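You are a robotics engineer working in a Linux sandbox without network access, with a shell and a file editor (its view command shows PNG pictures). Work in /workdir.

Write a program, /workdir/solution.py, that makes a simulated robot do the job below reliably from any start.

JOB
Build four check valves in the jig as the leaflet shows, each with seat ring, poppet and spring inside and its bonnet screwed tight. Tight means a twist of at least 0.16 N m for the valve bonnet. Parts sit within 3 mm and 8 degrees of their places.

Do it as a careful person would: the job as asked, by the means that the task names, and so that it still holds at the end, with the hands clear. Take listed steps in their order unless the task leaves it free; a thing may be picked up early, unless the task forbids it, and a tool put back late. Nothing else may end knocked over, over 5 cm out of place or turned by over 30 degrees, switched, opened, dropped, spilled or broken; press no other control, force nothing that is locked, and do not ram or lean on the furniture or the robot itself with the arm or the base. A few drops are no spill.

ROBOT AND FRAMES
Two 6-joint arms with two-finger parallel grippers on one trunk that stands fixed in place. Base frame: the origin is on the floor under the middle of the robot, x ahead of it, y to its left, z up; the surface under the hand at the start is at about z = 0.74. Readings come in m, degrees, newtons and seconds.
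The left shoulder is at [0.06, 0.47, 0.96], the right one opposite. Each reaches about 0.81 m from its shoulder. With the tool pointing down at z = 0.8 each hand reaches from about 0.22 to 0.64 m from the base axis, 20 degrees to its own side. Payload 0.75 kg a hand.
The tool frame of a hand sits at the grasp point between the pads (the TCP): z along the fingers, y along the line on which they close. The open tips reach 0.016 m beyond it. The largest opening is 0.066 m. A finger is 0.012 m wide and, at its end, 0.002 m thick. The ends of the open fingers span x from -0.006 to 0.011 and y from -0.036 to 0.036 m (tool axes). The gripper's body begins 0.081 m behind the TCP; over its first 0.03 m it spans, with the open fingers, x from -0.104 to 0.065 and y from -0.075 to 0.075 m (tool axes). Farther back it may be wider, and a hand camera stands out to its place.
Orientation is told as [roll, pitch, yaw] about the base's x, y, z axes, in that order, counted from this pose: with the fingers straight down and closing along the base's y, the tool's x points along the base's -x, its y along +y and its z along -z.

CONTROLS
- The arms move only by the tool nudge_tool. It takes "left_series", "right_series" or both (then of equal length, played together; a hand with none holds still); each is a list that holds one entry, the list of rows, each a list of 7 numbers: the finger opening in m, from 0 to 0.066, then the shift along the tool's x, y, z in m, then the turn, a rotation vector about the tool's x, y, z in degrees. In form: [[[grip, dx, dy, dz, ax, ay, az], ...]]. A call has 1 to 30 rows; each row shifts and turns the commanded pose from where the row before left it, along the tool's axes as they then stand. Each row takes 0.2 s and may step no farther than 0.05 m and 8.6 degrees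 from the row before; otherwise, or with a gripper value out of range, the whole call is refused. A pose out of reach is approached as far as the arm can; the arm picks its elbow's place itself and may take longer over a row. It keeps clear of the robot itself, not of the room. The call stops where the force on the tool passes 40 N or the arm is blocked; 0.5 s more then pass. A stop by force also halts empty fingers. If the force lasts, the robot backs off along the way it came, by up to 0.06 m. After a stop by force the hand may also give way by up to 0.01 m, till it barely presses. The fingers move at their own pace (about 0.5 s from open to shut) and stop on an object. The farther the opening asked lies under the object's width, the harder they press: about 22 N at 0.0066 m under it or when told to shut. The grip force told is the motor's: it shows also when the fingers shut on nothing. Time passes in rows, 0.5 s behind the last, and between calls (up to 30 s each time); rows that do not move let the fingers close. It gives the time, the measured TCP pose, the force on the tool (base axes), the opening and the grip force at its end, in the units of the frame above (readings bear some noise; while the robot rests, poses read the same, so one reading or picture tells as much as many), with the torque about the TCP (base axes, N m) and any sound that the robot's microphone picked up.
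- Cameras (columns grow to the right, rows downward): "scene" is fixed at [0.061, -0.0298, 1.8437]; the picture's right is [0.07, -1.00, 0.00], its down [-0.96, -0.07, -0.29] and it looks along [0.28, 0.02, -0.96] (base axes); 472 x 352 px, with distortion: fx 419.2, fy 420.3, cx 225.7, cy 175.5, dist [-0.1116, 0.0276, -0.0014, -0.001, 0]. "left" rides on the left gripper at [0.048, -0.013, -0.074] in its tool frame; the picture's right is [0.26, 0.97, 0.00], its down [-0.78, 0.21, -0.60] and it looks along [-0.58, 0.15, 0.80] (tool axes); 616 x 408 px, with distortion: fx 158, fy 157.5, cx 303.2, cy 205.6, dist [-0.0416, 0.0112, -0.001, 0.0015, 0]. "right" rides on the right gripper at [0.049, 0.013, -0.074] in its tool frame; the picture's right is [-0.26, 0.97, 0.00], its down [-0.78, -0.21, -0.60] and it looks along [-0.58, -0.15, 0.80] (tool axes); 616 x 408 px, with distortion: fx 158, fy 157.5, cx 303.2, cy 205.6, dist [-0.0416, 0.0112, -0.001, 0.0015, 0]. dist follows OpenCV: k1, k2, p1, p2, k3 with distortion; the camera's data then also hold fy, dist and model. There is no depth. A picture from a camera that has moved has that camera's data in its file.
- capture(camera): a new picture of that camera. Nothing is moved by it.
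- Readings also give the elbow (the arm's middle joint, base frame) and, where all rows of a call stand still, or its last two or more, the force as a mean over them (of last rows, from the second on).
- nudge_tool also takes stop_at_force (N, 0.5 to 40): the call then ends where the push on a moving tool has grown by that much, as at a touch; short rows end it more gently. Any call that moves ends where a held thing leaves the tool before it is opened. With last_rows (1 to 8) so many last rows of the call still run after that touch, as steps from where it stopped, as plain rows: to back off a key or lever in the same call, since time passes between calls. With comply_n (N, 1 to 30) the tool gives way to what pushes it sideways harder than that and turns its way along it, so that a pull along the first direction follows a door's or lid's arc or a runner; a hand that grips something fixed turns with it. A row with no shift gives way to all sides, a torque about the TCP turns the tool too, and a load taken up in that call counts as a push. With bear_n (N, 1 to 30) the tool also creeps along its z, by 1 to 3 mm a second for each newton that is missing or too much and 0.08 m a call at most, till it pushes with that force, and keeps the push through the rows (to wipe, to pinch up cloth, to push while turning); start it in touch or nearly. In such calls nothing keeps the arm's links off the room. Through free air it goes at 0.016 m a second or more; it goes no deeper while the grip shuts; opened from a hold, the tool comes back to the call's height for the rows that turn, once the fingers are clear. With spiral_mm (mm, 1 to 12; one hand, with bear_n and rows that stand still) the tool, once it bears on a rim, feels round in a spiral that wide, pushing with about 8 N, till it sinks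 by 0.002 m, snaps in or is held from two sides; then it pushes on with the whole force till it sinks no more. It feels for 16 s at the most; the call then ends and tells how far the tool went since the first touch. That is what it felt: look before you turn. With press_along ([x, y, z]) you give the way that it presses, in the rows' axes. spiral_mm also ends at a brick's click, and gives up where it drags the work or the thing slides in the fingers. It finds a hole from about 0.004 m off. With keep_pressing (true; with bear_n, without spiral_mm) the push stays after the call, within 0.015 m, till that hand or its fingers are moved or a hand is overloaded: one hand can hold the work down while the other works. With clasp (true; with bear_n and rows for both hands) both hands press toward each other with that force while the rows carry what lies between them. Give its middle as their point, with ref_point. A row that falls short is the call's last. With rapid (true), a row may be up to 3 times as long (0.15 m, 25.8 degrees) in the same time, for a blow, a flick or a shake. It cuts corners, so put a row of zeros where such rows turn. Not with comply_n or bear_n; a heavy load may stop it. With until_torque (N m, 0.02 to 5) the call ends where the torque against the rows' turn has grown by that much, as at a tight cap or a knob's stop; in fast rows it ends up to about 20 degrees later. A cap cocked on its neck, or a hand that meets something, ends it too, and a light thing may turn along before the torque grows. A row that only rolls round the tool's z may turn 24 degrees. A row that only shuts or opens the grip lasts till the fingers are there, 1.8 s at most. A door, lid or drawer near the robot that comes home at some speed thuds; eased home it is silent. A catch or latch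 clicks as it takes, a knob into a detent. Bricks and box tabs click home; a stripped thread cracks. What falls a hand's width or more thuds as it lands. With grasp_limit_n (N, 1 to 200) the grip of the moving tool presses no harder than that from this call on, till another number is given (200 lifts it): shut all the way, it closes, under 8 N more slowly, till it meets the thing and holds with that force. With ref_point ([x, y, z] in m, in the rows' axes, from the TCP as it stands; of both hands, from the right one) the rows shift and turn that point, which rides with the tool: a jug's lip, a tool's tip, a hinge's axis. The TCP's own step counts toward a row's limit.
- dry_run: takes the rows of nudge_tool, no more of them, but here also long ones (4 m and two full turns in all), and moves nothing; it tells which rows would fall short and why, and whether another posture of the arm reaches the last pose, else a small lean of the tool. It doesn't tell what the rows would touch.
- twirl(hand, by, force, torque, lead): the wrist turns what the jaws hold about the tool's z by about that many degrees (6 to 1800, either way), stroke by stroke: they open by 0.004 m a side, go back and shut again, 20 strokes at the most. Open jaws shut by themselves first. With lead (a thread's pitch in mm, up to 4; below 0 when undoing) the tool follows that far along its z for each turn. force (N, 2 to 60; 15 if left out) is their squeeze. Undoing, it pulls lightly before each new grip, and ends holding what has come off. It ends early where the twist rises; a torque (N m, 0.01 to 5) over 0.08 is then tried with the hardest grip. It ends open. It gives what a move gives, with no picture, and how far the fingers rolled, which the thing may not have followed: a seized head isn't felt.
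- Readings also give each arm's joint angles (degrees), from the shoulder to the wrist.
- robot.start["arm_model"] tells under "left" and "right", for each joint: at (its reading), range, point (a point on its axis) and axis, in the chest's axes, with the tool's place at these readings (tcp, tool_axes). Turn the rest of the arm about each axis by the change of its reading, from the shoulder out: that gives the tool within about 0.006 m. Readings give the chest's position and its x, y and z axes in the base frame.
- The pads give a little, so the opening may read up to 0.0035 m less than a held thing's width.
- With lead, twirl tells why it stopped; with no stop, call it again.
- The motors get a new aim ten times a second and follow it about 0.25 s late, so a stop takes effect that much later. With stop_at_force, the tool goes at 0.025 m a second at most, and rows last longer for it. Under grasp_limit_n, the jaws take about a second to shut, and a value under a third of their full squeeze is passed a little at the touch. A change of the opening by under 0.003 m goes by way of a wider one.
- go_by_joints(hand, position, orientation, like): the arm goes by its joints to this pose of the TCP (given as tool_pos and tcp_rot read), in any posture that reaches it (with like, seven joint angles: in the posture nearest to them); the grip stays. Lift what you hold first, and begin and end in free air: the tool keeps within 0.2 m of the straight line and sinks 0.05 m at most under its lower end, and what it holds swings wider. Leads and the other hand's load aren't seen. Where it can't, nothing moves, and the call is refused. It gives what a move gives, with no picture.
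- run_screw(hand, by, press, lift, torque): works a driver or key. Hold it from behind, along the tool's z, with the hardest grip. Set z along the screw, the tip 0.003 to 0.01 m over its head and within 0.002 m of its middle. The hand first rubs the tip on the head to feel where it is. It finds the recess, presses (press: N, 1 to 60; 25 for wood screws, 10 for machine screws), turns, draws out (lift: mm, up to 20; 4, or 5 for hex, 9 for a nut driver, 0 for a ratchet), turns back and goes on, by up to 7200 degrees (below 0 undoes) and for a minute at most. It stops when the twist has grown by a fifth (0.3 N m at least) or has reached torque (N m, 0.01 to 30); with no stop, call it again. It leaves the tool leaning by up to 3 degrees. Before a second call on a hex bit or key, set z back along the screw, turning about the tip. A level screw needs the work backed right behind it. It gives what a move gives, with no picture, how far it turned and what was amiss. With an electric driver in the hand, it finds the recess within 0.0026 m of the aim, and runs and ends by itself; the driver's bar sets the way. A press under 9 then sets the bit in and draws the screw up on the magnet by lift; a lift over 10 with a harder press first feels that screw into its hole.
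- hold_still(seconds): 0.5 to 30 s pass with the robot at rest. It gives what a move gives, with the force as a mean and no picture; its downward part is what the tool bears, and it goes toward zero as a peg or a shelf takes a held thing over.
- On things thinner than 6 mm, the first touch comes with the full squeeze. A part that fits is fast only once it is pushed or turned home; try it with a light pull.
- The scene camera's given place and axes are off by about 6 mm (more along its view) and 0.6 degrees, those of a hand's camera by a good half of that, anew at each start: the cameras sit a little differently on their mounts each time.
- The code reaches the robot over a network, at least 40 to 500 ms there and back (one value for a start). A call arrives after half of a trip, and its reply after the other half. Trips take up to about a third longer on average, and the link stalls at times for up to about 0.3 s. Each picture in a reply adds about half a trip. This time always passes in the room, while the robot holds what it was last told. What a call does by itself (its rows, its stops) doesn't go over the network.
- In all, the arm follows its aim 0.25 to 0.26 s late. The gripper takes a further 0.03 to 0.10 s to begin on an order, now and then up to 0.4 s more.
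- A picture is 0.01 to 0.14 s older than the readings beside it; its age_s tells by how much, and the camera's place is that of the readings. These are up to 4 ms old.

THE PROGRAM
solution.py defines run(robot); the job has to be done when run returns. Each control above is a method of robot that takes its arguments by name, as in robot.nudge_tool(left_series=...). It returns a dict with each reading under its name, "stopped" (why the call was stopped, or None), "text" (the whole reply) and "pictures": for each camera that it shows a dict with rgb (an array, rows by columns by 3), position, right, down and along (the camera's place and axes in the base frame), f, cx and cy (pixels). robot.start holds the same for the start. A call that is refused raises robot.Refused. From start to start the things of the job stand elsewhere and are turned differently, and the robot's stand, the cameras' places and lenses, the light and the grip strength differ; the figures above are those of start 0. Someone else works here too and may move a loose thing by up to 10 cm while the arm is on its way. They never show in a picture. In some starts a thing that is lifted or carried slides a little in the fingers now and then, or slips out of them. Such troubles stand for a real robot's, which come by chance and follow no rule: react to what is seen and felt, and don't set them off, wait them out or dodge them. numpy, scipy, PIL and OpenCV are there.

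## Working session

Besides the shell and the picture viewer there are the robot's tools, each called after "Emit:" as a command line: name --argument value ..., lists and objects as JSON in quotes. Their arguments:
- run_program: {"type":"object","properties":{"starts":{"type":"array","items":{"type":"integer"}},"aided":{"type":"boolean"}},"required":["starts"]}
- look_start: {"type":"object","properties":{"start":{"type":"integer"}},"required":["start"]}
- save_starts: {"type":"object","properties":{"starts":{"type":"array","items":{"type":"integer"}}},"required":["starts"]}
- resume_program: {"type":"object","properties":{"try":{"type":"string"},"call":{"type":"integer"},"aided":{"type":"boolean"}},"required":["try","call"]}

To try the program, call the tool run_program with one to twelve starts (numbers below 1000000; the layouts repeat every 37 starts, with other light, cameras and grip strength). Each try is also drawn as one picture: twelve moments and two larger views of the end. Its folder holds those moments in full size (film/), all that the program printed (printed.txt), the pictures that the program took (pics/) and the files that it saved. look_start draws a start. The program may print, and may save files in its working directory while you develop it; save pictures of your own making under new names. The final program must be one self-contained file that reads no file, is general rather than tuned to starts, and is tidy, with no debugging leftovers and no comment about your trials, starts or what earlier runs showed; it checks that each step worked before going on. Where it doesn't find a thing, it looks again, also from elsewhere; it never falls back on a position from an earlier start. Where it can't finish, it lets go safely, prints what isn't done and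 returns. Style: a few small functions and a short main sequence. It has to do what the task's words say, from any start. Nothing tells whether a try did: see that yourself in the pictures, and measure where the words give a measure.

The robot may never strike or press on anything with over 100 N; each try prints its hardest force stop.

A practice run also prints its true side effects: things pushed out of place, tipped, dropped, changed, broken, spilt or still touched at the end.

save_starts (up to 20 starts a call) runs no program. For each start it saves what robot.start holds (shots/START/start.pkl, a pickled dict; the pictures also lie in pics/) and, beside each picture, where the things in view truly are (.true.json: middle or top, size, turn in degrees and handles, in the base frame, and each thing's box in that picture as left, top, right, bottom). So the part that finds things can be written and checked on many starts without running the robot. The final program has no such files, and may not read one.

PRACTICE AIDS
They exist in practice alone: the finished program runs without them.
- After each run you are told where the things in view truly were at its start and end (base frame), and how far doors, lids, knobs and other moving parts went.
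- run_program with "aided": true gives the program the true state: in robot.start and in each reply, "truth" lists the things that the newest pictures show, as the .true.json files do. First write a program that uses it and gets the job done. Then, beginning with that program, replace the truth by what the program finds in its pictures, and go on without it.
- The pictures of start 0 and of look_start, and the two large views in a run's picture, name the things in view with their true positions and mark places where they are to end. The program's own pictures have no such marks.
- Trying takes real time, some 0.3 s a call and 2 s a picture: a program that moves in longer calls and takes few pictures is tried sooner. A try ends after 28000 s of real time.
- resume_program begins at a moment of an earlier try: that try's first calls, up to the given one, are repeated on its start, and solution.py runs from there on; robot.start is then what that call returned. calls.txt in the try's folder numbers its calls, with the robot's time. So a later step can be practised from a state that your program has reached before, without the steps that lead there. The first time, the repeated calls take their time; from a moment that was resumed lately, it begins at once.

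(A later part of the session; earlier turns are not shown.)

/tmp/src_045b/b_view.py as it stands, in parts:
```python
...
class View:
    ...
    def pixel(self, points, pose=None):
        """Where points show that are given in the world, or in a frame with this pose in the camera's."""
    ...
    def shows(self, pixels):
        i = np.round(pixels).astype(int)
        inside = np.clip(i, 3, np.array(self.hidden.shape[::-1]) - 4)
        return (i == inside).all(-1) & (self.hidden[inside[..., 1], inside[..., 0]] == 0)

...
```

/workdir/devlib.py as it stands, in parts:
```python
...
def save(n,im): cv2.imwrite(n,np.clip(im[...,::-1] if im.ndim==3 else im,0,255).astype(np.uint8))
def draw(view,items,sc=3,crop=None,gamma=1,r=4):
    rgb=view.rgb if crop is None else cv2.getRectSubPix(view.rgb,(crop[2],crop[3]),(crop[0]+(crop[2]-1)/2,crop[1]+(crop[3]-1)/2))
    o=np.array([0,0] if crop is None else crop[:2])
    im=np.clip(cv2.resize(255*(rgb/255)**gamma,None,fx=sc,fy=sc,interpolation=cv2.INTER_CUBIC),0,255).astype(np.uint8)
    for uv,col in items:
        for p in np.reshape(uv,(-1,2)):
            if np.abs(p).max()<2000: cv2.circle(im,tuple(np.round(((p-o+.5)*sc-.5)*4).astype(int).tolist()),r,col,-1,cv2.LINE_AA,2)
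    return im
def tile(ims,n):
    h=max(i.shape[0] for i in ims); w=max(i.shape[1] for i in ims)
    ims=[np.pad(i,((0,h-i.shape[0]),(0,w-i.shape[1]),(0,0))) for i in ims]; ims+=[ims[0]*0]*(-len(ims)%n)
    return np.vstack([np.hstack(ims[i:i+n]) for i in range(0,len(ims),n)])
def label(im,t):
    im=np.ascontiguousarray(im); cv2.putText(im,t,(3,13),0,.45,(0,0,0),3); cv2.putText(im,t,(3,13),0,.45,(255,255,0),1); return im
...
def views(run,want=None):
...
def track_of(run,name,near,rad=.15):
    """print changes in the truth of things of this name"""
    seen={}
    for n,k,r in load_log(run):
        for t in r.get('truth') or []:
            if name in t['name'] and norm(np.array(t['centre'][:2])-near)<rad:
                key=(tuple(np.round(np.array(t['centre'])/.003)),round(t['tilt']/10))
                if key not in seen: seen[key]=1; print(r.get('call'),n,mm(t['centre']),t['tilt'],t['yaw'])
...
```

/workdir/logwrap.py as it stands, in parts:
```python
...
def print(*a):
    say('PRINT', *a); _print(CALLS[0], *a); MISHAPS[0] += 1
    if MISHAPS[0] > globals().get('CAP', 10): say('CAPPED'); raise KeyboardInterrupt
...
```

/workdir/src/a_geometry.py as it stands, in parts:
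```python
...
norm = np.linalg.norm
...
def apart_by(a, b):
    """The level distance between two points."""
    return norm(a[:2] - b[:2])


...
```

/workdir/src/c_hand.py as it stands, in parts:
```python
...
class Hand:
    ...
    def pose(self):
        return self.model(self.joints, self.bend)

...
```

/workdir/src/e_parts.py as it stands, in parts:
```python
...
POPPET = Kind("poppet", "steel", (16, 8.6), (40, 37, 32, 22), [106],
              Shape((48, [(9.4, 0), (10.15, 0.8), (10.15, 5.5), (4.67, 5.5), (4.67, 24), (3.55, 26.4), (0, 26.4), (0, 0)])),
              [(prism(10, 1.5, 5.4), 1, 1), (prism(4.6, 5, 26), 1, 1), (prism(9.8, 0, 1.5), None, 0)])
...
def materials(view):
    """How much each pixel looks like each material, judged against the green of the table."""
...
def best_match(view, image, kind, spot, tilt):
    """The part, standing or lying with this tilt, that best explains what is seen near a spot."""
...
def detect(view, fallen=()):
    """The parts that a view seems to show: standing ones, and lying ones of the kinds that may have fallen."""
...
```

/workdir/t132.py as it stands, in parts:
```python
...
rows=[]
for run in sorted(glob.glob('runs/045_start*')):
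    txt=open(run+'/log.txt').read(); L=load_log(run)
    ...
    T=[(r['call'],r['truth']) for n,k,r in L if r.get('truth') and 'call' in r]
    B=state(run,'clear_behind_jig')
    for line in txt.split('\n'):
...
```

Emit:
run_program --starts '[38,39,40,42,43,44,47,48]' --aided true

```text
start 38: the program ran to its end; ended at 984 s after 631 calls; force stops 0; side effects: none; picture: runs/046_start38/film.png
truly, at the start (base frame, m): valve body middle [0.359, 0.04, 0.76], turned -26.0 degrees; valve body middle [0.318, -0.038, 0.76], turned 168.0 degrees; valve body middle [0.557, 0.258, 0.764], turned -174.0 degrees; valve body middle [0.596, 0.054, 0.76], turned 1.0 degrees; seat ring middle [0.607, -0.117, 0.744], turned 48.0 degrees; seat ring middle [0.32, -0.391, 0.744], turned -17.0 degrees; seat ring middle [0.412, -0.17, 0.744], turned 170.0 degrees; seat ring middle [0.351, -0.101, 0.744], turned 160.0 degrees; poppet middle [0.668, -0.375, 0.753], turned -111.0 degrees; poppet middle [0.444, -0.477, 0.753], turned 28.0 degrees; poppet middle [0.394, -0.028, 0.753], turned 118.0 degrees; poppet middle [0.381, -0.312, 0.757], turned 101.0 degrees; valve spring middle [0.651, -0.303, 0.75], turned -53.0 degrees; valve spring middle [0.361, -0.466, 0.75], turned -158.0 degrees; valve spring middle [0.484, -0.483, 0.75], turned -50.0 degrees; valve spring middle [0.373, -0.366, 0.754], turned -141.0 degrees
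truly, at the end (base frame, m): valve body middle [0.523, 0.036, 0.772], turned -30.0 degrees; valve body middle [0.524, -0.028, 0.772], turned 150.0 degrees; valve body middle [0.524, -0.091, 0.772], turned 150.0 degrees; valve body middle [0.596, 0.054, 0.76], turned 1.0 degrees; seat ring middle [0.32, -0.391, 0.744], turned -17.0 degrees; poppet middle [0.444, -0.477, 0.753], turned 28.0 degrees; poppet middle [0.524, -0.091, 0.787], turned 109.0 degrees; valve spring middle [0.524, -0.091, 0.79], turned -123.0 degrees; valve spring middle [0.484, -0.483, 0.75], turned -50.0 degrees; valve bonnet middle [0.523, 0.036, 0.807], turned 112.0 degrees; valve bonnet middle [0.524, -0.028, 0.807], turned 105.0 degrees; valve bonnet middle [0.524, -0.091, 0.807], turned -40.0 degrees; valve bonnet middle [0.436, 0.306, 0.763], turned -165.0 degrees; blue hose plug middle [0.391, 0.368, 0.748], turned 90.0 degrees; blue hose plug middle [0.391, 0.422, 0.748], turned 90.0 degrees; yellow hose plug middle [0.379, 0.473, 0.748], turned 90.0 degrees
278 trying again: the seat ring was not gripped well

start 39: the program ran to its end; ended at 1203 s after 762 calls; force stops 0; side effects: none; picture: runs/046_start39/film.png
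truly, at the start (base frame, m): valve body middle [0.546, 0.066, 0.76], turned -77.0 degrees; valve body middle [0.438, 0.177, 0.764], turned 151.0 degrees; valve body middle [0.317, 0.115, 0.76], turned -1.0 degrees; valve body middle [0.536, 0.192, 0.764], turned 144.0 degrees; seat ring middle [0.652, -0.33, 0.744], turned -168.0 degrees; seat ring middle [0.395, -0.397, 0.744], turned 31.0 degrees; seat ring middle [0.324, 0.043, 0.744], turned 80.0 degrees; seat ring middle [0.596, -0.294, 0.744], turned -154.0 degrees; poppet middle [0.433, -0.341, 0.757], turned -100.0 degrees; poppet middle [0.316, -0.104, 0.753], turned -94.0 degrees; poppet middle [0.533, -0.155, 0.753], turned -58.0 degrees; poppet middle [0.561, -0.075, 0.753], turned -137.0 degrees; valve spring middle [0.391, -0.045, 0.75], turned -175.0 degrees; valve spring middle [0.264, -0.098, 0.75], turned 114.0 degrees; valve spring middle [0.395, -0.167, 0.75], turned -161.0 degrees; valve spring middle [0.412, -0.235, 0.754], turned 84.0 degrees
truly, at the end (base frame, m): valve body middle [0.546, 0.066, 0.76], turned -77.0 degrees; valve body middle [0.474, -0.043, 0.772], turned 150.0 degrees; valve body middle [0.474, 0.021, 0.772], turned 30.0 degrees; valve body middle [0.474, 0.086, 0.772], turned 90.0 degrees; seat ring middle [0.657, -0.328, 0.744], turned 179.0 degrees; poppet middle [0.433, -0.341, 0.757], turned -100.0 degrees; valve spring middle [0.395, -0.167, 0.75], turned -161.0 degrees; valve bonnet middle [0.474, -0.043, 0.807], turned 140.0 degrees; valve bonnet middle [0.366, -0.071, 0.763], turned -68.0 degrees; valve bonnet middle [0.474, 0.021, 0.807], turned 160.0 degrees; valve bonnet middle [0.474, 0.086, 0.807], turned 171.0 degrees; blue hose plug middle [0.341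, 0.418, 0.748], turned 90.0 degrees; blue hose plug middle [0.341, 0.472, 0.748], turned 90.0 degrees; blue kit tray middle [0.424, -0.265, 0.746], turned -90.0 degrees; short divider strip middle [0.368, -0.525, 0.771], turned -90.0 degrees; blue air hose middle [0.432, 0.446, 0.744]
208 trying again: the seat ring was not gripped well
343 trying again: the seat ring does not go in
650 trying again: the bonnet sat askew
724 trying again: the bonnet is no longer where it was

start 40: the program ran to its end; ended at 1149 s after 633 calls; force stops 0; side effects: none; picture: runs/046_start40/film.png
truly, at the start (base frame, m): valve body middle [0.412, 0.045, 0.76], turned -1.0 degrees; valve body middle [0.423, -0.046, 0.76], turned 44.0 degrees; valve body middle [0.395, 0.188, 0.76], turned 28.0 degrees; valve body middle [0.76, 0.297, 0.76], turned 93.0 degrees; seat ring middle [0.417, 0.133, 0.744], turned 138.0 degrees; seat ring middle [0.337, -0.064, 0.744], turned 95.0 degrees; seat ring middle [0.311, 0.046, 0.744], turned -68.0 degrees; seat ring middle [0.517, -0.338, 0.744], turned 147.0 degrees; poppet middle [0.365, 0.004, 0.753], turned 132.0 degrees; poppet middle [0.642, -0.382, 0.753], turned -3.0 degrees; poppet middle [0.608, -0.082, 0.753], turned -88.0 degrees; poppet middle [0.421, -0.239, 0.757], turned -125.0 degrees; valve spring middle [0.37, 0.113, 0.75], turned 18.0 degrees; valve spring middle [0.366, -0.248, 0.754], turned -147.0 degrees; valve spring middle [0.615, -0.017, 0.75], turned -150.0 degrees; valve spring middle [0.433, -0.137, 0.754], turned -146.0 degrees
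truly, at the end (base frame, m): valve body middle [0.523, 0.008, 0.772], turned 30.0 degrees; valve body middle [0.524, -0.056, 0.772], turned 30.0 degrees; valve body middle [0.523, 0.072, 0.772], turned 30.0 degrees; valve body middle [0.76, 0.297, 0.76], turned 93.0 degrees; seat ring middle [0.517, -0.338, 0.744], turned 147.0 degrees; poppet middle [0.642, -0.382, 0.753], turned -3.0 degrees; valve spring middle [0.615, -0.017, 0.75], turned -150.0 degrees; valve bonnet middle [0.524, -0.056, 0.807], turned -165.0 degrees; valve bonnet middle [0.523, 0.072, 0.807], turned 45.0 degrees; valve bonnet middle [0.523, 0.008, 0.807], turned -138.0 degrees; short divider strip middle [0.418, -0.475, 0.771], turned -90.0 degrees; short divider strip middle [0.456, -0.475, 0.771], turned -90.0 degrees; black kit tray middle [0.474, 0.296, 0.746], turned -90.0 degrees; short divider strip middle [0.494, -0.475, 0.771], turned -90.0 degrees; strip rack middle [0.494, -0.475, 0.753], turned -90.0 degrees; blue air hose middle [0.482, 0.496, 0.744]
432 trying again: the spring is no longer where it was
524 trying again: the bonnet sat askew

start 42: the program ran to its end; ended at 1170 s after 640 calls; force stops 0; side effects: none; picture: runs/046_start42/film.png
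truly, at the start (base frame, m): valve body middle [0.457, 0.126, 0.76], turned 163.0 degrees; valve body middle [0.504, 0.286, 0.764], turned -15.0 degrees; valve body middle [0.563, 0.177, 0.764], turned 111.0 degrees; valve body middle [0.697, 0.295, 0.76], turned 100.0 degrees; seat ring middle [0.402, 0.101, 0.744], turned 92.0 degrees; seat ring middle [0.42, -0.104, 0.744], turned -63.0 degrees; seat ring middle [0.331, -0.084, 0.744], turned 173.0 degrees; seat ring middle [0.443, 0.057, 0.744], turned 26.0 degrees; poppet middle [0.387, -0.395, 0.753], turned 69.0 degrees; poppet middle [0.587, -0.327, 0.757], turned -94.0 degrees; poppet middle [0.581, -0.155, 0.753], turned -80.0 degrees; poppet middle [0.414, -0.148, 0.753], turned 20.0 degrees; valve spring middle [0.515, -0.153, 0.75], turned 11.0 degrees; valve spring middle [0.353, 0.02, 0.75], turned -26.0 degrees; valve spring middle [0.373, -0.136, 0.75], turned 151.0 degrees; valve spring middle [0.602, -0.401, 0.75], turned 179.0 degrees
truly, at the end (base frame, m): valve body middle [0.524, 0.087, 0.772], turned 150.0 degrees; valve body middle [0.524, 0.022, 0.772], turned -30.0 degrees; valve body middle [0.563, 0.177, 0.764], turned 111.0 degrees; seat ring middle [0.42, -0.104, 0.744], turned -63.0 degrees; poppet middle [0.581, -0.155, 0.753], turned -80.0 degrees; valve spring middle [0.515, -0.153, 0.75], turned 11.0 degrees; valve bonnet middle [0.524, 0.087, 0.807], turned 160.0 degrees; valve bonnet middle [0.524, 0.022, 0.807], turned -141.0 degrees; short divider strip middle [0.418, -0.525, 0.771], turned -90.0 degrees; short divider strip middle [0.456, -0.525, 0.771], turned -90.0 degrees; blue kit tray middle [0.473, -0.265, 0.746], turned -90.0 degrees; yellow hose plug middle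 [0.379, 0.523, 0.748], turned 90.0 degrees; blue air hose middle [0.482, 0.446, 0.744]; black kit tray middle [0.474, 0.245, 0.746], turned -90.0 degrees; short divider strip middle [0.494, -0.525, 0.771], turned -90.0 degrees; strip rack middle [0.494, -0.525, 0.753], turned -90.0 degrees

start 43: the program ran to its end; ended at 1138 s after 646 calls; force stops 0; side effects: none; picture: runs/046_start43/film.png
truly, at the start (base frame, m): valve body middle [0.311, 0.367, 0.76], turned -177.0 degrees; valve body middle [0.384, 0.307, 0.764], turned 61.0 degrees; valve body middle [0.403, 0.113, 0.76], turned 8.0 degrees; valve body middle [0.663, 0.338, 0.76], turned -138.0 degrees; seat ring middle [0.436, 0.031, 0.744], turned -170.0 degrees; seat ring middle [0.462, 0.098, 0.744], turned -178.0 degrees; seat ring middle [0.678, -0.267, 0.744], turned -25.0 degrees; seat ring middle [0.61, -0.071, 0.744], turned -41.0 degrees; poppet middle [0.414, -0.01, 0.753], turned -65.0 degrees; poppet middle [0.382, -0.075, 0.753], turned -17.0 degrees; poppet middle [0.429, -0.06, 0.753], turned -29.0 degrees; poppet middle [0.388, -0.364, 0.753], turned -18.0 degrees; valve spring middle [0.738, -0.284, 0.75], turned -45.0 degrees; valve spring middle [0.606, 0.03, 0.75], turned -146.0 degrees; valve spring middle [0.378, -0.29, 0.754], turned 128.0 degrees; valve spring middle [0.334, -0.357, 0.75], turned 120.0 degrees
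truly, at the end (base frame, m): valve body middle [0.311, 0.367, 0.76], turned -177.0 degrees; valve body middle [0.524, 0.073, 0.772], turned 30.0 degrees; valve body middle [0.524, 0.008, 0.772], turned -150.0 degrees; seat ring middle [0.61, -0.071, 0.744], turned -41.0 degrees; poppet middle [0.388, -0.364, 0.753], turned -18.0 degrees; valve spring middle [0.606, 0.03, 0.75], turned -146.0 degrees; valve bonnet middle [0.453, 0.33, 0.767], turned 82.0 degrees; valve bonnet middle [0.524, 0.008, 0.807], turned -10.0 degrees; valve bonnet middle [0.524, 0.073, 0.807], turned 100.0 degrees; valve bonnet middle [0.524, -0.056, 0.807], turned -165.0 degrees; short divider strip middle [0.418, -0.475, 0.771], turned -90.0 degrees; blue hose plug middle [0.391, 0.468, 0.748], turned 90.0 degrees; short divider strip middle [0.456, -0.475, 0.771], turned -90.0 degrees; short divider strip middle [0.494, -0.475, 0.771], turned -90.0 degrees; black kit tray middle [0.482, 0.28, 0.746], turned -87.0 degrees; blue hose plug middle [0.391, 0.522, 0.748], turned 90.0 degrees
71 trying again: stopped in row 16 (left hand): the held thing left the tool; the commanded pose is now the measured one
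211 trying again: the seat ring is no longer where it was
284 trying again: the seat ring is no longer where it was

start 44: the program ran to its end; ended at 846 s after 552 calls; force stops 0; side effects: none; picture: runs/046_start44/film.png
truly, at the start (base frame, m): valve body middle [0.308, 0.137, 0.76], turned -82.0 degrees; valve body middle [0.348, 0.276, 0.764], turned -72.0 degrees; valve body middle [0.518, 0.291, 0.764], turned 94.0 degrees; valve body middle [0.411, 0.135, 0.76], turned 95.0 degrees; seat ring middle [0.298, -0.055, 0.744], turned 114.0 degrees; seat ring middle [0.313, -0.213, 0.748], turned -133.0 degrees; seat ring middle [0.404, -0.127, 0.744], turned -82.0 degrees; seat ring middle [0.386, -0.395, 0.744], turned -132.0 degrees; poppet middle [0.401, -0.015, 0.753], turned 38.0 degrees; poppet middle [0.35, -0.28, 0.757], turned 154.0 degrees; poppet middle [0.516, -0.294, 0.757], turned 75.0 degrees; poppet middle [0.603, -0.328, 0.753], turned -140.0 degrees; valve spring middle [0.274, 0.008, 0.75], turned 44.0 degrees; valve spring middle [0.344, -0.327, 0.754], turned 78.0 degrees; valve spring middle [0.289, -0.127, 0.75], turned -177.0 degrees; valve spring middle [0.358, -0.09, 0.75], turned -144.0 degrees
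truly, at the end (base frame, m): valve body middle [0.473, 0.086, 0.772], turned -30.0 degrees; valve body middle [0.473, 0.022, 0.772], turned -90.0 degrees; valve body middle [0.411, 0.135, 0.76], turned 95.0 degrees; seat ring middle [0.312, -0.214, 0.748], turned -133.0 degrees; poppet middle [0.515, -0.295, 0.757], turned 76.0 degrees; valve spring middle [0.343, -0.328, 0.754], turned 78.0 degrees; valve bonnet middle [0.474, -0.041, 0.807], turned 8.0 degrees; valve bonnet middle [0.473, 0.022, 0.807], turned 39.0 degrees; valve bonnet middle [0.473, 0.086, 0.807], turned 95.0 degrees; valve bonnet middle [0.486, 0.379, 0.763], turned 152.0 degrees; blue hose plug middle [0.341, 0.418, 0.748], turned 90.0 degrees; blue hose plug middle [0.341, 0.472, 0.748], turned 90.0 degrees; short divider strip middle [0.368, -0.525, 0.771], turned -90.0 degrees; short divider strip middle [0.406, -0.525, 0.771], turned -90.0 degrees; blue air hose middle [0.432, 0.446, 0.744]; black kit tray middle [0.424, 0.246, 0.746], turned -91.0 degrees

start 47: the program ran to its end; ended at 1180 s after 582 calls; force stops 0; side effects: none; picture: runs/046_start47/film.png
truly, at the start (base frame, m): valve body middle [0.445, 0.28, 0.764], turned -1.0 degrees; valve body middle [0.327, 0.186, 0.76], turned -76.0 degrees; valve body middle [0.384, 0.101, 0.76], turned -24.0 degrees; valve body middle [0.361, -0.001, 0.76], turned -77.0 degrees; seat ring middle [0.601, 0.051, 0.744], turned 163.0 degrees; seat ring middle [0.312, -0.209, 0.744], turned 103.0 degrees; seat ring middle [0.6, -0.028, 0.744], turned -153.0 degrees; seat ring middle [0.548, -0.34, 0.744], turned 74.0 degrees; poppet middle [0.349, -0.097, 0.753], turned -129.0 degrees; poppet middle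 [0.324, -0.16, 0.753], turned -152.0 degrees; poppet middle [0.414, -0.034, 0.753], turned -105.0 degrees; poppet middle [0.361, -0.375, 0.753], turned 137.0 degrees; valve spring middle [0.43, -0.384, 0.75], turned -9.0 degrees; valve spring middle [0.41, -0.346, 0.75], turned 120.0 degrees; valve spring middle [0.404, -0.085, 0.75], turned -119.0 degrees; valve spring middle [0.388, 0.049, 0.75], turned -4.0 degrees
truly, at the end (base frame, m): valve body middle [0.445, 0.28, 0.764], turned -1.0 degrees; valve body middle [0.524, 0.072, 0.772], turned -90.0 degrees; valve body middle [0.524, 0.009, 0.772], turned -30.0 degrees; valve body middle [0.524, -0.056, 0.772], turned -90.0 degrees; seat ring middle [0.6, -0.028, 0.744], turned -153.0 degrees; poppet middle [0.361, -0.375, 0.753], turned 137.0 degrees; valve spring middle [0.43, -0.384, 0.75], turned -9.0 degrees; valve bonnet middle [0.524, 0.072, 0.807], turned -139.0 degrees; valve bonnet middle [0.524, -0.056, 0.807], turned 30.0 degrees; valve bonnet middle [0.524, 0.009, 0.807], turned -132.0 degrees; short divider strip middle [0.418, -0.475, 0.771], turned -90.0 degrees; short divider strip middle [0.456, -0.475, 0.771], turned -90.0 degrees; black kit tray middle [0.484, 0.319, 0.746], turned -88.0 degrees; short divider strip middle [0.494, -0.475, 0.771], turned -90.0 degrees; strip rack middle [0.494, -0.475, 0.753], turned -90.0 degrees; long divider strip middle [0.532, -0.475, 0.771], turned -90.0 degrees

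start 48: the program ran to its end; ended at 899 s after 546 calls; force stops 0; side effects: none; picture: runs/046_start48/film.png
truly, at the start (base frame, m): valve body middle [0.427, 0.215, 0.764], turned 67.0 degrees; valve body middle [0.514, 0.18, 0.764], turned -18.0 degrees; valve body middle [0.307, 0.112, 0.76], turned -46.0 degrees; valve body middle [0.533, 0.315, 0.764], turned 86.0 degrees; seat ring middle [0.399, 0.07, 0.744], turned -23.0 degrees; seat ring middle [0.549, -0.068, 0.744], turned -65.0 degrees; seat ring middle [0.406, -0.425, 0.744], turned -82.0 degrees; seat ring middle [0.555, 0.028, 0.744], turned 131.0 degrees; poppet middle [0.548, -0.163, 0.753], turned -41.0 degrees; poppet middle [0.3, -0.129, 0.753], turned -129.0 degrees; poppet middle [0.603, -0.285, 0.753], turned 139.0 degrees; poppet middle [0.362, -0.417, 0.753], turned -7.0 degrees; valve spring middle [0.303, -0.002, 0.75], turned 73.0 degrees; valve spring middle [0.27, -0.058, 0.75], turned -160.0 degrees; valve spring middle [0.315, -0.198, 0.754], turned 89.0 degrees; valve spring middle [0.356, -0.054, 0.75], turned 160.0 degrees
truly, at the end (base frame, m): valve body middle [0.474, -0.042, 0.772], turned 90.0 degrees; valve body middle [0.473, 0.086, 0.772], turned -30.0 degrees; valve body middle [0.473, 0.022, 0.772], turned -30.0 degrees; valve body middle [0.533, 0.315, 0.764], turned 86.0 degrees; seat ring middle [0.406, -0.425, 0.744], turned -82.0 degrees; poppet middle [0.548, -0.163, 0.753], turned -41.0 degrees; valve spring middle [0.315, -0.198, 0.754], turned 89.0 degrees; valve bonnet middle [0.474, -0.042, 0.807], turned -161.0 degrees; valve bonnet middle [0.473, 0.022, 0.807], turned 50.0 degrees; valve bonnet middle [0.473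, 0.086, 0.807], turned 162.0 degrees; valve bonnet middle [0.543, 0.114, 0.763], turned 1.0 degrees; blue hose plug middle [0.341, 0.418, 0.748], turned 90.0 degrees; blue hose plug middle [0.341, 0.472, 0.748], turned 90.0 degrees; short divider strip middle [0.368, -0.525, 0.771], turned -90.0 degrees; blue kit tray middle [0.424, -0.265, 0.746], turned -90.0 degrees; blue air hose middle [0.432, 0.446, 0.744]
```

```bash
cd /workdir; for s in 38 39 40 42 43 44 47 48; do echo == $s; grep -E "STEP fit bonnet|FELT bonnet|CONFIRM bonnet|TAKEOFF|PRINT.*bonnet" runs/046_start$s/log.txt | cut -c1-100 | sed -E 's/ +/ /g; s/shift.*tips/tips/; s/yaw [-0-9.]+//' | tr '\n' '|' ; echo; done; sed -i 's/runs\/045_start/runs\/046_start/; s/clear_behind_jig/survey/' t132.py; python t132.py | grep -E "^046" | sed -E 's/target.*sum/sum/' 
```

```text
== 38
524 STEP fit bonnet 2 t=805|557 FELT bonnet [-0.4 1.7 32.3] tips 44.5 [ 5.3 -5. 4.6]|560 CONFIRM bonnet 2 [-0.1 0.6 32.3]  tilt 0.0 0.73 |560 STEP fit bonnet 3 t=864|588 FELT bonnet [-0.8 1.9 33.1] tips 46.4 [-19.7 17.7 1. ]|591 CONFIRM bonnet 3 [ 0.1 0.6 32.9]  tilt 0.0 0.73 |591 STEP fit bonnet 1 t=910|626 FELT bonnet [-0.1 -0.2 33.5] tips 42.6 [-0.1 0.5 5.1]|629 CONFIRM bonnet 1 [ 0.4 0.2 32.8]  tilt 0.0 0.77 |
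== 39
595 STEP fit bonnet 2 t=922|624 FELT bonnet [-0.2 0.7 36.5] tips 49.2 [-5.5 6.9 8.1]|627 CONFIRM bonnet 2 [-0.5 0.4 35.9]  tilt 23.6 0.74 |627 TAKEOFF left 2|650 PRINT trying again: the bonnet sat askew|681 FELT bonnet [-0.4 1.3 32.7] tips 45.4 [ 0.9 -0.9 4.7]|684 CONFIRM bonnet 2 [-0.6 0.3 32. ]  tilt 0.0 0.69 |684 STEP fit bonnet 1 t=1070|715 FELT bonnet [-0.3 0.2 33.4] tips 45.6 [2.6 4.5 7.6]|718 CONFIRM bonnet 1 [-0.3 0.5 31.8]  tilt 0.0 0.71 |718 STEP fit bonnet 3 t=1126|724 PRINT trying again: the bonnet is no longer where it was|757 FELT bonnet [-1. 1.4 32.9] tips 45.5 [-2.7 3.2 5.1]|760 CONFIRM bonnet 3 [ 0.1 0.3 32. ]  tilt 0.0 0.75 |
== 40
465 STEP fit bonnet 1 t=834|499 FELT bonnet [ 1.2 -1.2 36. ] tips 47.1 [-15.8 13.9 2.9]|502 CONFIRM bonnet 1 [-0. 0.4 36. ]  tilt 17.4 0.73 |502 TAKEOFF left 1|524 PRINT trying again: the bonnet sat askew|549 FELT bonnet [ 0.2 -0.7 32.9] tips 45.7 [-5.5 3.6 2.4]|552 CONFIRM bonnet 1 [-0.1 0.7 31.7]  tilt 0.0 0.72 T[ -4.5 325.3] z[-8. 38.] tilt 0 yaw|552 STEP fit bonnet 0 t=994|591 FELT bonnet [ 0.9 -0.7 33.9] tips 45.3 [-17.9 13.4 4.2]|594 CONFIRM bonnet 0 [-0. -0.1 33.2]  tilt 0.0 0.75 T[ 1.3 -3.7] z[32. 78.] tilt 0 yaw -|594 STEP fit bonnet 2 t=1071|628 FELT bonnet [ 0.3 -0.8 33.1] tips 46.0 [ 0.8 -0.5 8.4]|631 CONFIRM bonnet 2 [-0.2 0.5 31.8]  tilt 0.0 0.74 |
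== 42
510 STEP fit bonnet 2 t=928|538 FELT bonnet [-1.4 -0.6 33.9] tips 44.5 [-18.8 17.8 1.3]|541 CONFIRM bonnet 2 [-0.3 -0. 31.7]  tilt 0.0 0.72 |541 STEP fit bonnet 1 t=980|581 FELT bonnet [ 1. 1.3 37.1] tips 49.2 [12.6 10.6 11.5]|598 FELT bonnet [-0.3 0.2 33.1] tips 44.8 [14.5 14. 7.6]|601 CONFIRM bonnet 1 [ 0.1 0.8 32.9]  tilt 0.0 0.79 |601 STEP fit bonnet 3 t=1092|635 FELT bonnet [-0.7 -0.9 33.3] tips 46.8 [-20.8 16.4 1. ]|638 CONFIRM bonnet 3 [ 0.6 0.8 32.2]  tilt 0.0 0.71 |
== 43
507 STEP fit bonnet 1 t=887|541 FELT bonnet [-1. 0.7 33.3] tips 49.4 [-1.1 2.7 7. ]|544 CONFIRM bonnet 1 [-0.3 0.8 32.3]  tilt 0.0 0.71 |544 STEP fit bonnet 0 t=957|579 FELT bonnet [-1.2 -1.3 37.2] tips 48.3 [-9.2 6.2 5.1]|595 FELT bonnet [-1.9 1.3 34.2] tips 45.1 [ 11.8 -10.4 4.9]|598 CONFIRM bonnet 0 [-0.1 -0.1 33.6]  tilt 0.0 0.76 |598 STEP fit bonnet 2 t=1054|630 FELT bonnet [-1.2 -0.4 37.4] tips 49.3 [-19.8 16.3 3.2]|641 FELT bonnet [-1.7 0.4 32.8] tips 44.7 [ 6.2 -5.4 3. ]|644 CONFIRM bonnet 2 [ 0.4 0.4 31.5]  tilt 0.0 0.69 |
== 44
452 STEP fit bonnet 2 t=691|480 FELT bonnet [ 0.4 1.8 32.3] tips 44.8 [ 8.4 -7.9 5.7]|483 CONFIRM bonnet 2 [ 0.1 1.1 32.3]  tilt 0.0 0.72 |483 STEP fit bonnet 1 t=735|516 FELT bonnet [ 0.3 -0.1 33.6] tips 45.2 [-3.4 -4.4 4.6]|519 CONFIRM bonnet 1 [ 0.7 -0.1 32.3]  tilt 0.0 0.79 |519 STEP fit bonnet 3 t=791|547 FELT bonnet [ 0.7 1.9 32.4] tips 45.1 [-15.3 15.3 1.4]|550 CONFIRM bonnet 3 [-0.1 1.3 31.4]  tilt 0.0 0.75 |
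== 47
463 STEP fit bonnet 1 t=932|496 FELT bonnet [-0.6 -0.6 32.8] tips 44.1 [-6.2 7.8 4. ]|499 CONFIRM bonnet 1 [ 0.1 0.3 30.5]  tilt 0.0 0.70 |499 STEP fit bonnet 0 t=1008|528 FELT bonnet [ 0.6 -0.5 37.1] tips 49.1 [-17.4 18.4 3.9]|547 FELT bonnet [-0.7 -0.2 33.7] tips 45.7 [ 8.4 -7.5 5. ]|550 CONFIRM bonnet 0 [ 0. 0.5 32.3]  tilt 0.0 0.76 |550 STEP fit bonnet 2 t=1110|577 FELT bonnet [ 0.3 -1.3 32.7] tips 45.1 [ 6.5 -5.4 5.2]|580 CONFIRM bonnet 2 [ 0.1 0.5 31.9]  tilt 0.0 0.71 |
== 48
443 STEP fit bonnet 2 t=714|471 FELT bonnet [-0.5 -0.5 33.2] tips 44.7 [ 2.5 -4.2 5.7]|474 CONFIRM bonnet 2 [-0.1 0.6 31.8]  tilt 0.0 0.74 T[-115.1 -5.7] z[-12. 34.] tilt 0|474 STEP fit bonnet 1 t=768|508 FELT bonnet [-0.5 -0.4 33.2] tips 46.2 [1.5 2. 7.5]|511 CONFIRM bonnet 1 [-0.4 0.3 32.2]  tilt 0.0 0.73 T[1.2 1.3] z[32. 78.] tilt 0 yaw -16|511 STEP fit bonnet 3 t=832|541 FELT bonnet [-0.4 -1. 33.2] tips 46.0 [-2.8 3.2 4.4]|544 CONFIRM bonnet 3 [ 0. 0.9 31.3]  tilt 0.0 0.67 T[ -0.3 -62.7] z[32. 78.] tilt 0 yaw|
046_start38 2 hd 45.0 sum [-1.2  1.2] spring [-1.4 -0. ] poppet [-1.4 -0. ] 
046_start38 3 hd 40.0 sum [-1.6 -0.1] spring [0. 0.] poppet [0. 0.] 
046_start38 1 hd 35.0 sum [-2.4 -0.5] spring [-0.8  0.6] poppet [-0.8  0.6] 
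046_start39 2 hd 50.0 sum [-1.7 -0.1] spring [ 1.4 -0.1] poppet [0.8 0.6] 
046_start39 1 hd 50.0 sum [-1.   0.1] spring [-0.5  2.2] poppet [0.1 1.4] <<<
046_start39 3 hd -45.0 sum [-2.   0.4] spring [0. 0.] poppet [0. 0.] 
046_start40 1 hd -45.0 sum [-0.4 -0.1] spring [-4.2 -0. ] poppet [-2.8 -0. ] <<<
046_start40 0 hd 35.0 sum [-1.8 -0.6] spring [ 2.2 -0.3] poppet [1.4 0.2] <<<
046_start40 2 hd 55.0 sum [-0.2  0.3] spring [ 0.6 -0.8] poppet [ 0.6 -0.8] 
046_start42 2 hd -50.0 sum [-1.3 -0.8] spring [ 0.1 -1.4] poppet [0. 0.] 
046_start42 1 hd 45.0 sum [0.7 0.3] spring [0.7 2.1] poppet [-0.   1.4] <<<
046_start42 3 hd -40.0 sum [-2.6 -0.1] spring [-0.6  0.8] poppet [0. 0.] 
046_start43 1 hd 55.0 sum [-0.2  1. ] spring [-1.4  0.2] poppet [-1.4  0.2] 
046_start43 0 hd 50.0 sum [-1.1  0.1] spring [0.1 1.4] poppet [0. 0.] 
046_start43 2 hd 50.0 sum [-0.8 -0.3] spring [-0.6  0.8] poppet [-0.6  0.8] 
046_start44 2 hd -50.0 sum [-1.1 -1. ] spring [-0.6 -0.8] poppet [-0.6 -0.8] 
046_start44 1 hd 50.0 sum [0.5 1.2] spring [-0.9 -2.1] poppet [-0.8 -0.6] <<<
046_start44 3 hd -50.0 sum [-0.6 -0.5] spring [-0.6 -0.8] poppet [-0.6 -0.8] 
046_start47 1 hd -50.0 sum [-1.3 -0.8] spring [-1.4 -0.1] poppet [-0.8  0.6] 
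046_start47 0 hd 45.0 sum [-0.6  0.6] spring [-1.4 -0. ] poppet [-0.7  0.7] 
046_start47 2 hd 45.0 sum [-1.2 -0.6] spring [0. 0.] poppet [0. 0.] 
046_start48 2 hd 50.0 sum [-0.9  0.8] spring [-1.4  0.1] poppet [-0.8 -0.6] 
046_start48 1 hd 50.0 sum [-1.4  0.3] spring [0. 0.] poppet [ 0.6 -0.8] 
046_start48 3 hd -35.0 sum [ 0.3 -0.6] spring [0.2 1.4] poppet [-0.6  0.8] 
```

```bash
cd /workdir && awk '$1>=190 && $1<=420' runs/046_start39/log.txt | grep -E "STEP|PRINT|pick|FELT|shut|gripped|closed in|lower|CONFIRM|load" | cut -c1-170 | head -70
```

```text
192    CONFIRM seat ring 2 [-0.5 -0.1 14.4] yaw -0.6 tilt 0.0 0.66 T[-3.4  1.7] z[14. 22.] tilt 0 yaw 84.0
192 STEP fit seat ring 1 t=298
192  pick seat ring right (10, 20) [ 652.1 -335.2  742. ] yaw 0.0 tilt 0.0 1.04
207    closed in [-0.5  0.2 -2.6]
208    shut 19.0 [ 650.6 -333.5  744. ]
208 PRINT trying again: the seat ring was not gripped well
216  pick seat ring right (10, 10) [ 596.2 -297.9  742. ] yaw 0.0 tilt 0.0 1.09
229    closed in [-0.6  0.1 -0.2]
230    shut 19.0 [ 596.6 -296.6  744.4]
231    load [-0.4 -0.6 -0.2] change [ 1.1 -0.4 -0.1] [-0.  -0.9  0. ] 0.59 w 19.0 T[-0.1  3.1] z[-12.  -4.] tilt 0 yaw -154.0
231    gripped 19.0 33.1 [-0.4 -0.6 -0.2]
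235    load [-0.5 -0.5 -0.1] change [ 0.1  0.1 -0.1] [-0.1  0.2  0. ] 0.70 w 19.0 T[-2.8  1.9] z[56. 64.] tilt 1 yaw -124.0
237    load [-0.5 -0.5 -0.1] change [-0. -0.  0.] [-0.  -0.2  0. ] 0.67 w 19.0 T[-2.7  1.5] z[46. 54.] tilt 0 yaw -124.0
240      lower [1.  1.  0.1] [10.   8.1  8.1]
241    load [-0.4 -0.5 -0.1] change [-0.  0.  0.] [-0.1 -0.4 -0. ] 0.57 w 19.0 T[-2.4  1.1] z[37. 45.] tilt 0 yaw -124.0
241    FELT seat ring [ 0.6  0.7 36.7] shift [-0.5 -0.4] tips 42.2 [10.   8.1  8.1]
244    CONFIRM seat ring 1 [-0.1 -0.  13.7] yaw -3.0 tilt 0.0 0.62 T[-1.8  2.7] z[14. 22.] tilt 0 yaw -124.0
244 STEP fit seat ring 3 t=384
244  pick seat ring right (35, 45) [ 652. -335.  742.] yaw 0.0 tilt 0.0 1.06
257    closed in [-1.7 -0.7 -2.1]
258    shut 19.2 [ 651.5 -333.1  743.6]
259    load [-2.9 -0.2 -1.1] change [0.8 0.4 0.2] [-0.  -0.3 -0. ] 0.79 w 19.2 T[0.1 3.1] z[-12.  -4.] tilt 0 yaw -169.0
259    gripped 19.2 33.3 [-2.9 -0.2 -1.1]
264    load [-2.9 -0.2 -1.1] change [ 0. -0. -0.] [-0.  -0.4  0. ] 0.82 w 19.2 T[-2.2  2.3] z[54. 62.] tilt 0 yaw -168.0
266    load [-2.9 -0.2 -1.1] change [-0. -0. -0.] [-0.3 -0.   0. ] 0.86 w 19.2 T[-3.3  2.6] z[43. 51.] tilt 1 yaw -169.0
282      lower [3.6 3.7 4.2] [15.2 20.6  6.5]
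283    load [-3.2 -0.2 -1.3] change [0.1 0.1 0.3] [-0.1  0.3 -0. ] 0.45 w 19.0 T[-1.7  3.4] z[38. 49.] tilt 6 yaw -179.0
283    FELT seat ring [ 2.5  3.  40.9] shift [-0.5 -0.5] tips 43.7 [15.2 20.6  6.5]
285    load [-3.4 -0.2 -1.4] change [0.1 0.1 0.2] [ 0.2 -0.  -0. ] 0.53 w 19.0 T[-1.3  3.3] z[42. 52.] tilt 5 yaw -179.0
296      lower [5.  2.2 4.7] [13.  18.5  8.2]
297    load [-3.3 -0.1 -1.3] change [-0.  0. -0.] [ 0.3 -0.2 -0. ] 0.48 w 19.0 T[-1.7  3.5] z[38. 49.] tilt 6 yaw -179.0
297    FELT seat ring [ 2.5  0.1 41.4] shift [-1.7 -1.7] tips 44.0 [13.  18.5  8.2]
299    load [-3.6 -0.1 -1.5] change [0.1 0.1 0.3] [ 0.6 -0.6 -0. ] 0.51 w 19.0 T[-1.1  3.3] z[41. 52.] tilt 4 yaw -180.0
307      lower [2.9 4.1 4.9] [13.8 17.4  9.1]
308    load [-3.7 -0.1 -1.7] change [0.1 0.1 0.1] [ 0.7 -0.8 -0. ] 0.61 w 19.0 T[-1.6  3. ] z[38. 49.] tilt 6 yaw -179.0
308    FELT seat ring [ 3.9  4.5 42. ] shift [0.7 0.7] tips 44.3 [13.8 17.4  9.1]
310    load [-3.8 -0.1 -1.8] change [0.1 0.1 0.2] [ 0.2 -0.5 -0. ] 0.68 w 19.0 T[-1.6  3.4] z[39. 48.] tilt 3 yaw -180.0
320      lower [2.4 3.  4.6] [14.2 19.7  8.4]
321    load [-3.8 -0.1 -1.8] change [ 0. -0.  0.] [ 0.3 -0.4 -0. ] 0.67 w 19.0 T[-1.8  2.6] z[38. 49.] tilt 5 yaw -180.0
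321    FELT seat ring [ 0.6  2.8 41.5] shift [-1.6  0.6] tips 43.5 [14.2 19.7  8.4]
323    load [-3.8 -0.  -1.9] change [-0.  0. -0.] [ 0.3 -0.3  0. ] 0.76 w 19.0 T[-1.3  3.8] z[43. 53.] tilt 3 yaw -179.0
329      lower [3.2 4.5 5. ] [16.7 23.7  7.3]
330    load [-3.8 -0.1 -2. ] change [0.1 0.  0.1] [ 0.3 -0.4  0. ] 0.73 w 19.0 T[-2.1  3. ] z[39. 49.] tilt 4 yaw 180.0
330    FELT seat ring [ 4.   2.4 41.9] shift [ 0.6 -1.6] tips 43.9 [16.7 23.7  7.3]
332    load [-3.9 -0.  -2. ] change [0.  0.  0.1] [ 0.1 -0.2  0. ] 0.75 w 19.0 T[-1.7  3.1] z[43. 52.] tilt 3 yaw -180.0
342      lower [2.7 3.3 4.7] [16.4 23.   9.6]
343    load [-3.9 -0.1 -2.1] change [ 0.  -0.   0.1] [ 0.3 -0.4  0. ] 0.66 w 19.0 T[-1.5  2.8] z[38. 49.] tilt 5 yaw 180.0
343    FELT seat ring [ 2.2  3.  41.5] shift [-0.5 -0.5] tips 43.4 [16.4 23.   9.6]
343 PRINT trying again: the seat ring does not go in
345    load [-4.  -0.  -2.4] change [-0.   0.   0.3] [ 0.1 -0.3  0. ] 0.64 w 19.0 T[-1.4  3.4] z[81. 91.] tilt 5 yaw 180.0
350    load [-3.7  0.  -2. ] change [-0.   0.  -0.4] [ 0.3 -0.5 -0. ] 0.69 w 19.0 T[1.6 3.3] z[57. 70.] tilt 9 yaw 180.0
359      lower [2.6 0.2 6.2] [-4.5 -0.5  9.1]
361  pick seat ring right (35, -30) [ 394.9 -399.3  742. ] yaw 0.0 tilt 0.0 1.11
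375    closed in [-0.   0.9 -0.5]
376    shut 19.4 [ 396.3 -398.5  745.2]
377    load [-1.6 -0.9  0.4] change [ 0.9 -1.6  0.1] [-0.3 -0.8  0. ] 0.74 w 19.4 T[-1.2  4.1] z[-12.  -4.] tilt 0 yaw 31.0
377    gripped 19.4 32.9 [-1.6 -0.9  0.4]
382    load [-1.5 -0.7  0.5] change [ 0.   0.1 -0.1] [-0.6 -0.3  0. ] 0.71 w 19.4 T[-4.4  1.6] z[51. 60.] tilt 1 yaw 107.0
384    load [-1.5 -0.7  0.5] change [0. 0. 0.] [-0.4 -0.3  0. ] 0.77 w 19.4 T[-5.   0.7] z[47. 56.] tilt 1 yaw 106.0
396      lower [1.  1.3 2. ] [-11.3 -16.9   4.8]
397    load [-1.5 -0.7  0.4] change [-0. -0.  0.] [-0.3 -0.2 -0. ] 0.66 w 19.4 T[-4.9  1.2] z[38. 47.] tilt 1 yaw 106.0
397    FELT seat ring [ 0.7  0.8 38.6] shift [-0.5 -0.5] tips 43.8 [-11.3 -16.9   4.8]
400    CONFIRM seat ring 3 [-0.2  0.5 13.7] yaw 0.8 tilt 0.0 0.57 T[-3.   2.7] z[14. 22.] tilt 0 yaw 104.0
400 STEP fit poppet 2 t=638
400  pick poppet right (20, 50) [ 316.4 -106.3  742. ] yaw 0.0 tilt 0.0 0.98
411    closed in [ 0.6 -0.  -0.8]
412    shut 8.4 [ 316.6 -106.1  756.1]
413    load [-0.2 -0.3 -0.8] change [ 0.6  0.5 -0.1] [0.9 0.  0. ] 0.77 w 8.4 T[0.2 1.3] z[-12.  14.] tilt 0 yaw -93.0
413    gripped 8.4 33.3 [-0.2 -0.3 -0.8]
417    load [-0.1 -0.3 -0.8] change [0.  0.  0.1] [ 0.3 -0.3 -0. ] 0.84 w 8.4 T[-1.6  2.3] z[56. 82.] tilt 1 yaw -92.0
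```

```bash
cd /workdir && cat > t141.py <<'E'
from devlib import *
ims=[]
for v in views('45:46',{640,643,646,649,652,654,656,713}):
    T=[t for t in v.truth if t['name']=='poppet' and abs(t['centre'][0]-.443)<.03 and abs(t['centre'][1]-.044)<.03]
    p=np.array([.443,.044,.748]); u=v.pixel(p); 
    f=[q for q in detect(v,[POPPET]) if apart_by(q.middle,p)<.03]
    b=best_match(v,materials(v)['steel'],POPPET,p,106)
    print(v.call,T[:1],u.round(),[(q.kind.name,q.stands,round(q.likeness,2)) for q in f],round(b.likeness,2))
    if 30<u[0]<580 and 30<u[1]<370:
        ims.append(label(draw(v,[],3,(int(u[0])-40,int(u[1])-40,80,80)),str(v.call)))
        m=np.repeat(materials(v)['steel'][...,None]*255,3,2); m[v.hidden>0]*=(1,.3,.3); m[v.hidden>0]+=(60,0,0); v.rgb=np.float32(m); ims.append(draw(v,[],3,(int(u[0])-40,int(u[1])-40,80,80)))
save('v/a.png',tile(ims,4))
E
python t141.py
```

```text
640 [] [284. 117.] [] -0.03
643 [] [285. 174.] [] -0.03
646 [] [359. 104.] [] 0.16
649 [] [259.  69.] [] 0.12
713 [] [235. 171.] [] -0.03
```

View /workdir/v/a.png

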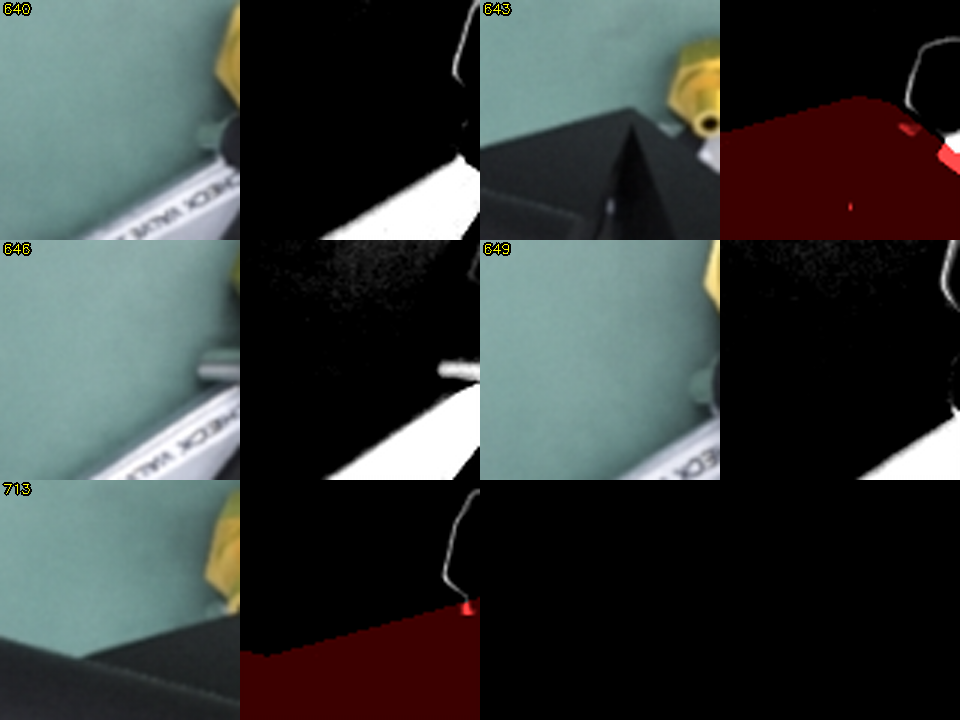

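```bash
cd /workdir && cat > t141.py <<'E'
from devlib import *
track_of('45:46','poppet',np.array([.45,.07]),.07)
ims=[]
for v in views('45:46',set(range(638,750))):
    p=np.array([.466,.086,.75]); u=v.pixel(p); 
    if 30<u[0]<580 and 30<u[1]<330 and v.shows(u) and norm(v.pose[:3,3]-p)<.33:
        f=[q for q in detect(v,[POPPET]) if apart_by(q.middle,p)<.02]
        b=best_match(v,materials(v)['steel'],POPPET,p,106)
        print(v.call,u.round(),[(q.kind.name,q.stands,round(q.likeness,2)) for q in f],round(b.likeness,2))
        ims.append(label(draw(v,[],2.5,(int(u[0])-35,int(u[1])-35,70,70)),str(v.call)))
        m=np.repeat(materials(v)['steel'][...,None]*255,3,2); m[v.hidden>0]*=(1,.3,.3); m[v.hidden>0]+=(60,0,0); v.rgb=np.float32(m); ims.append(draw(v,[],2.5,(int(u[0])-35,int(u[1])-35,70,70)))
save('v/a.png',tile(ims[:30],6))
E
python t141.py
```

```text
570 nudge_tool [475.  47. 819.] 0 -171.0
602 nudge_tool [407.  31. 822.] 1 -109.0
604 capture [408.  32. 821.] 1 -109.0
605 nudge_tool [408.  32. 767.] 1 -109.0
606 nudge_tool [410.  31. 763.] 1 -109.0
607 nudge_tool [409.  31. 759.] 1 -109.0
608 nudge_tool [409.  30. 753.] 0 -109.0
610 nudge_tool [410.  32. 753.] 1 -112.0
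635 nudge_tool [467.  77. 752.] 141 -24.0
1102 nudge_tool [467.  76. 752.] 136 -23.0
1104 nudge_tool [455.  69. 748.] 106 -131.0
1105 nudge_tool [443.  44. 748.] 106 95.0
640 [323. 117.] [('spring', np.True_, 0.78)] 0.45
643 [315. 174.] [] -0.03
646 [405.  97.] [] 0.51
649 [304.  71.] [('spring', np.True_, 0.73)] 0.38
657 [301.  44.] [('spring', np.True_, 0.84)] 0.39
669 [426.  65.] [] 0.52
678 [108. 139.] [] 0.44
692 [247.  92.] [('spring', np.True_, 0.75)] 0.52
726 [326. 174.] [('spring', np.True_, 0.64)] -0.03
740 [387.  39.] [] 0.62
```

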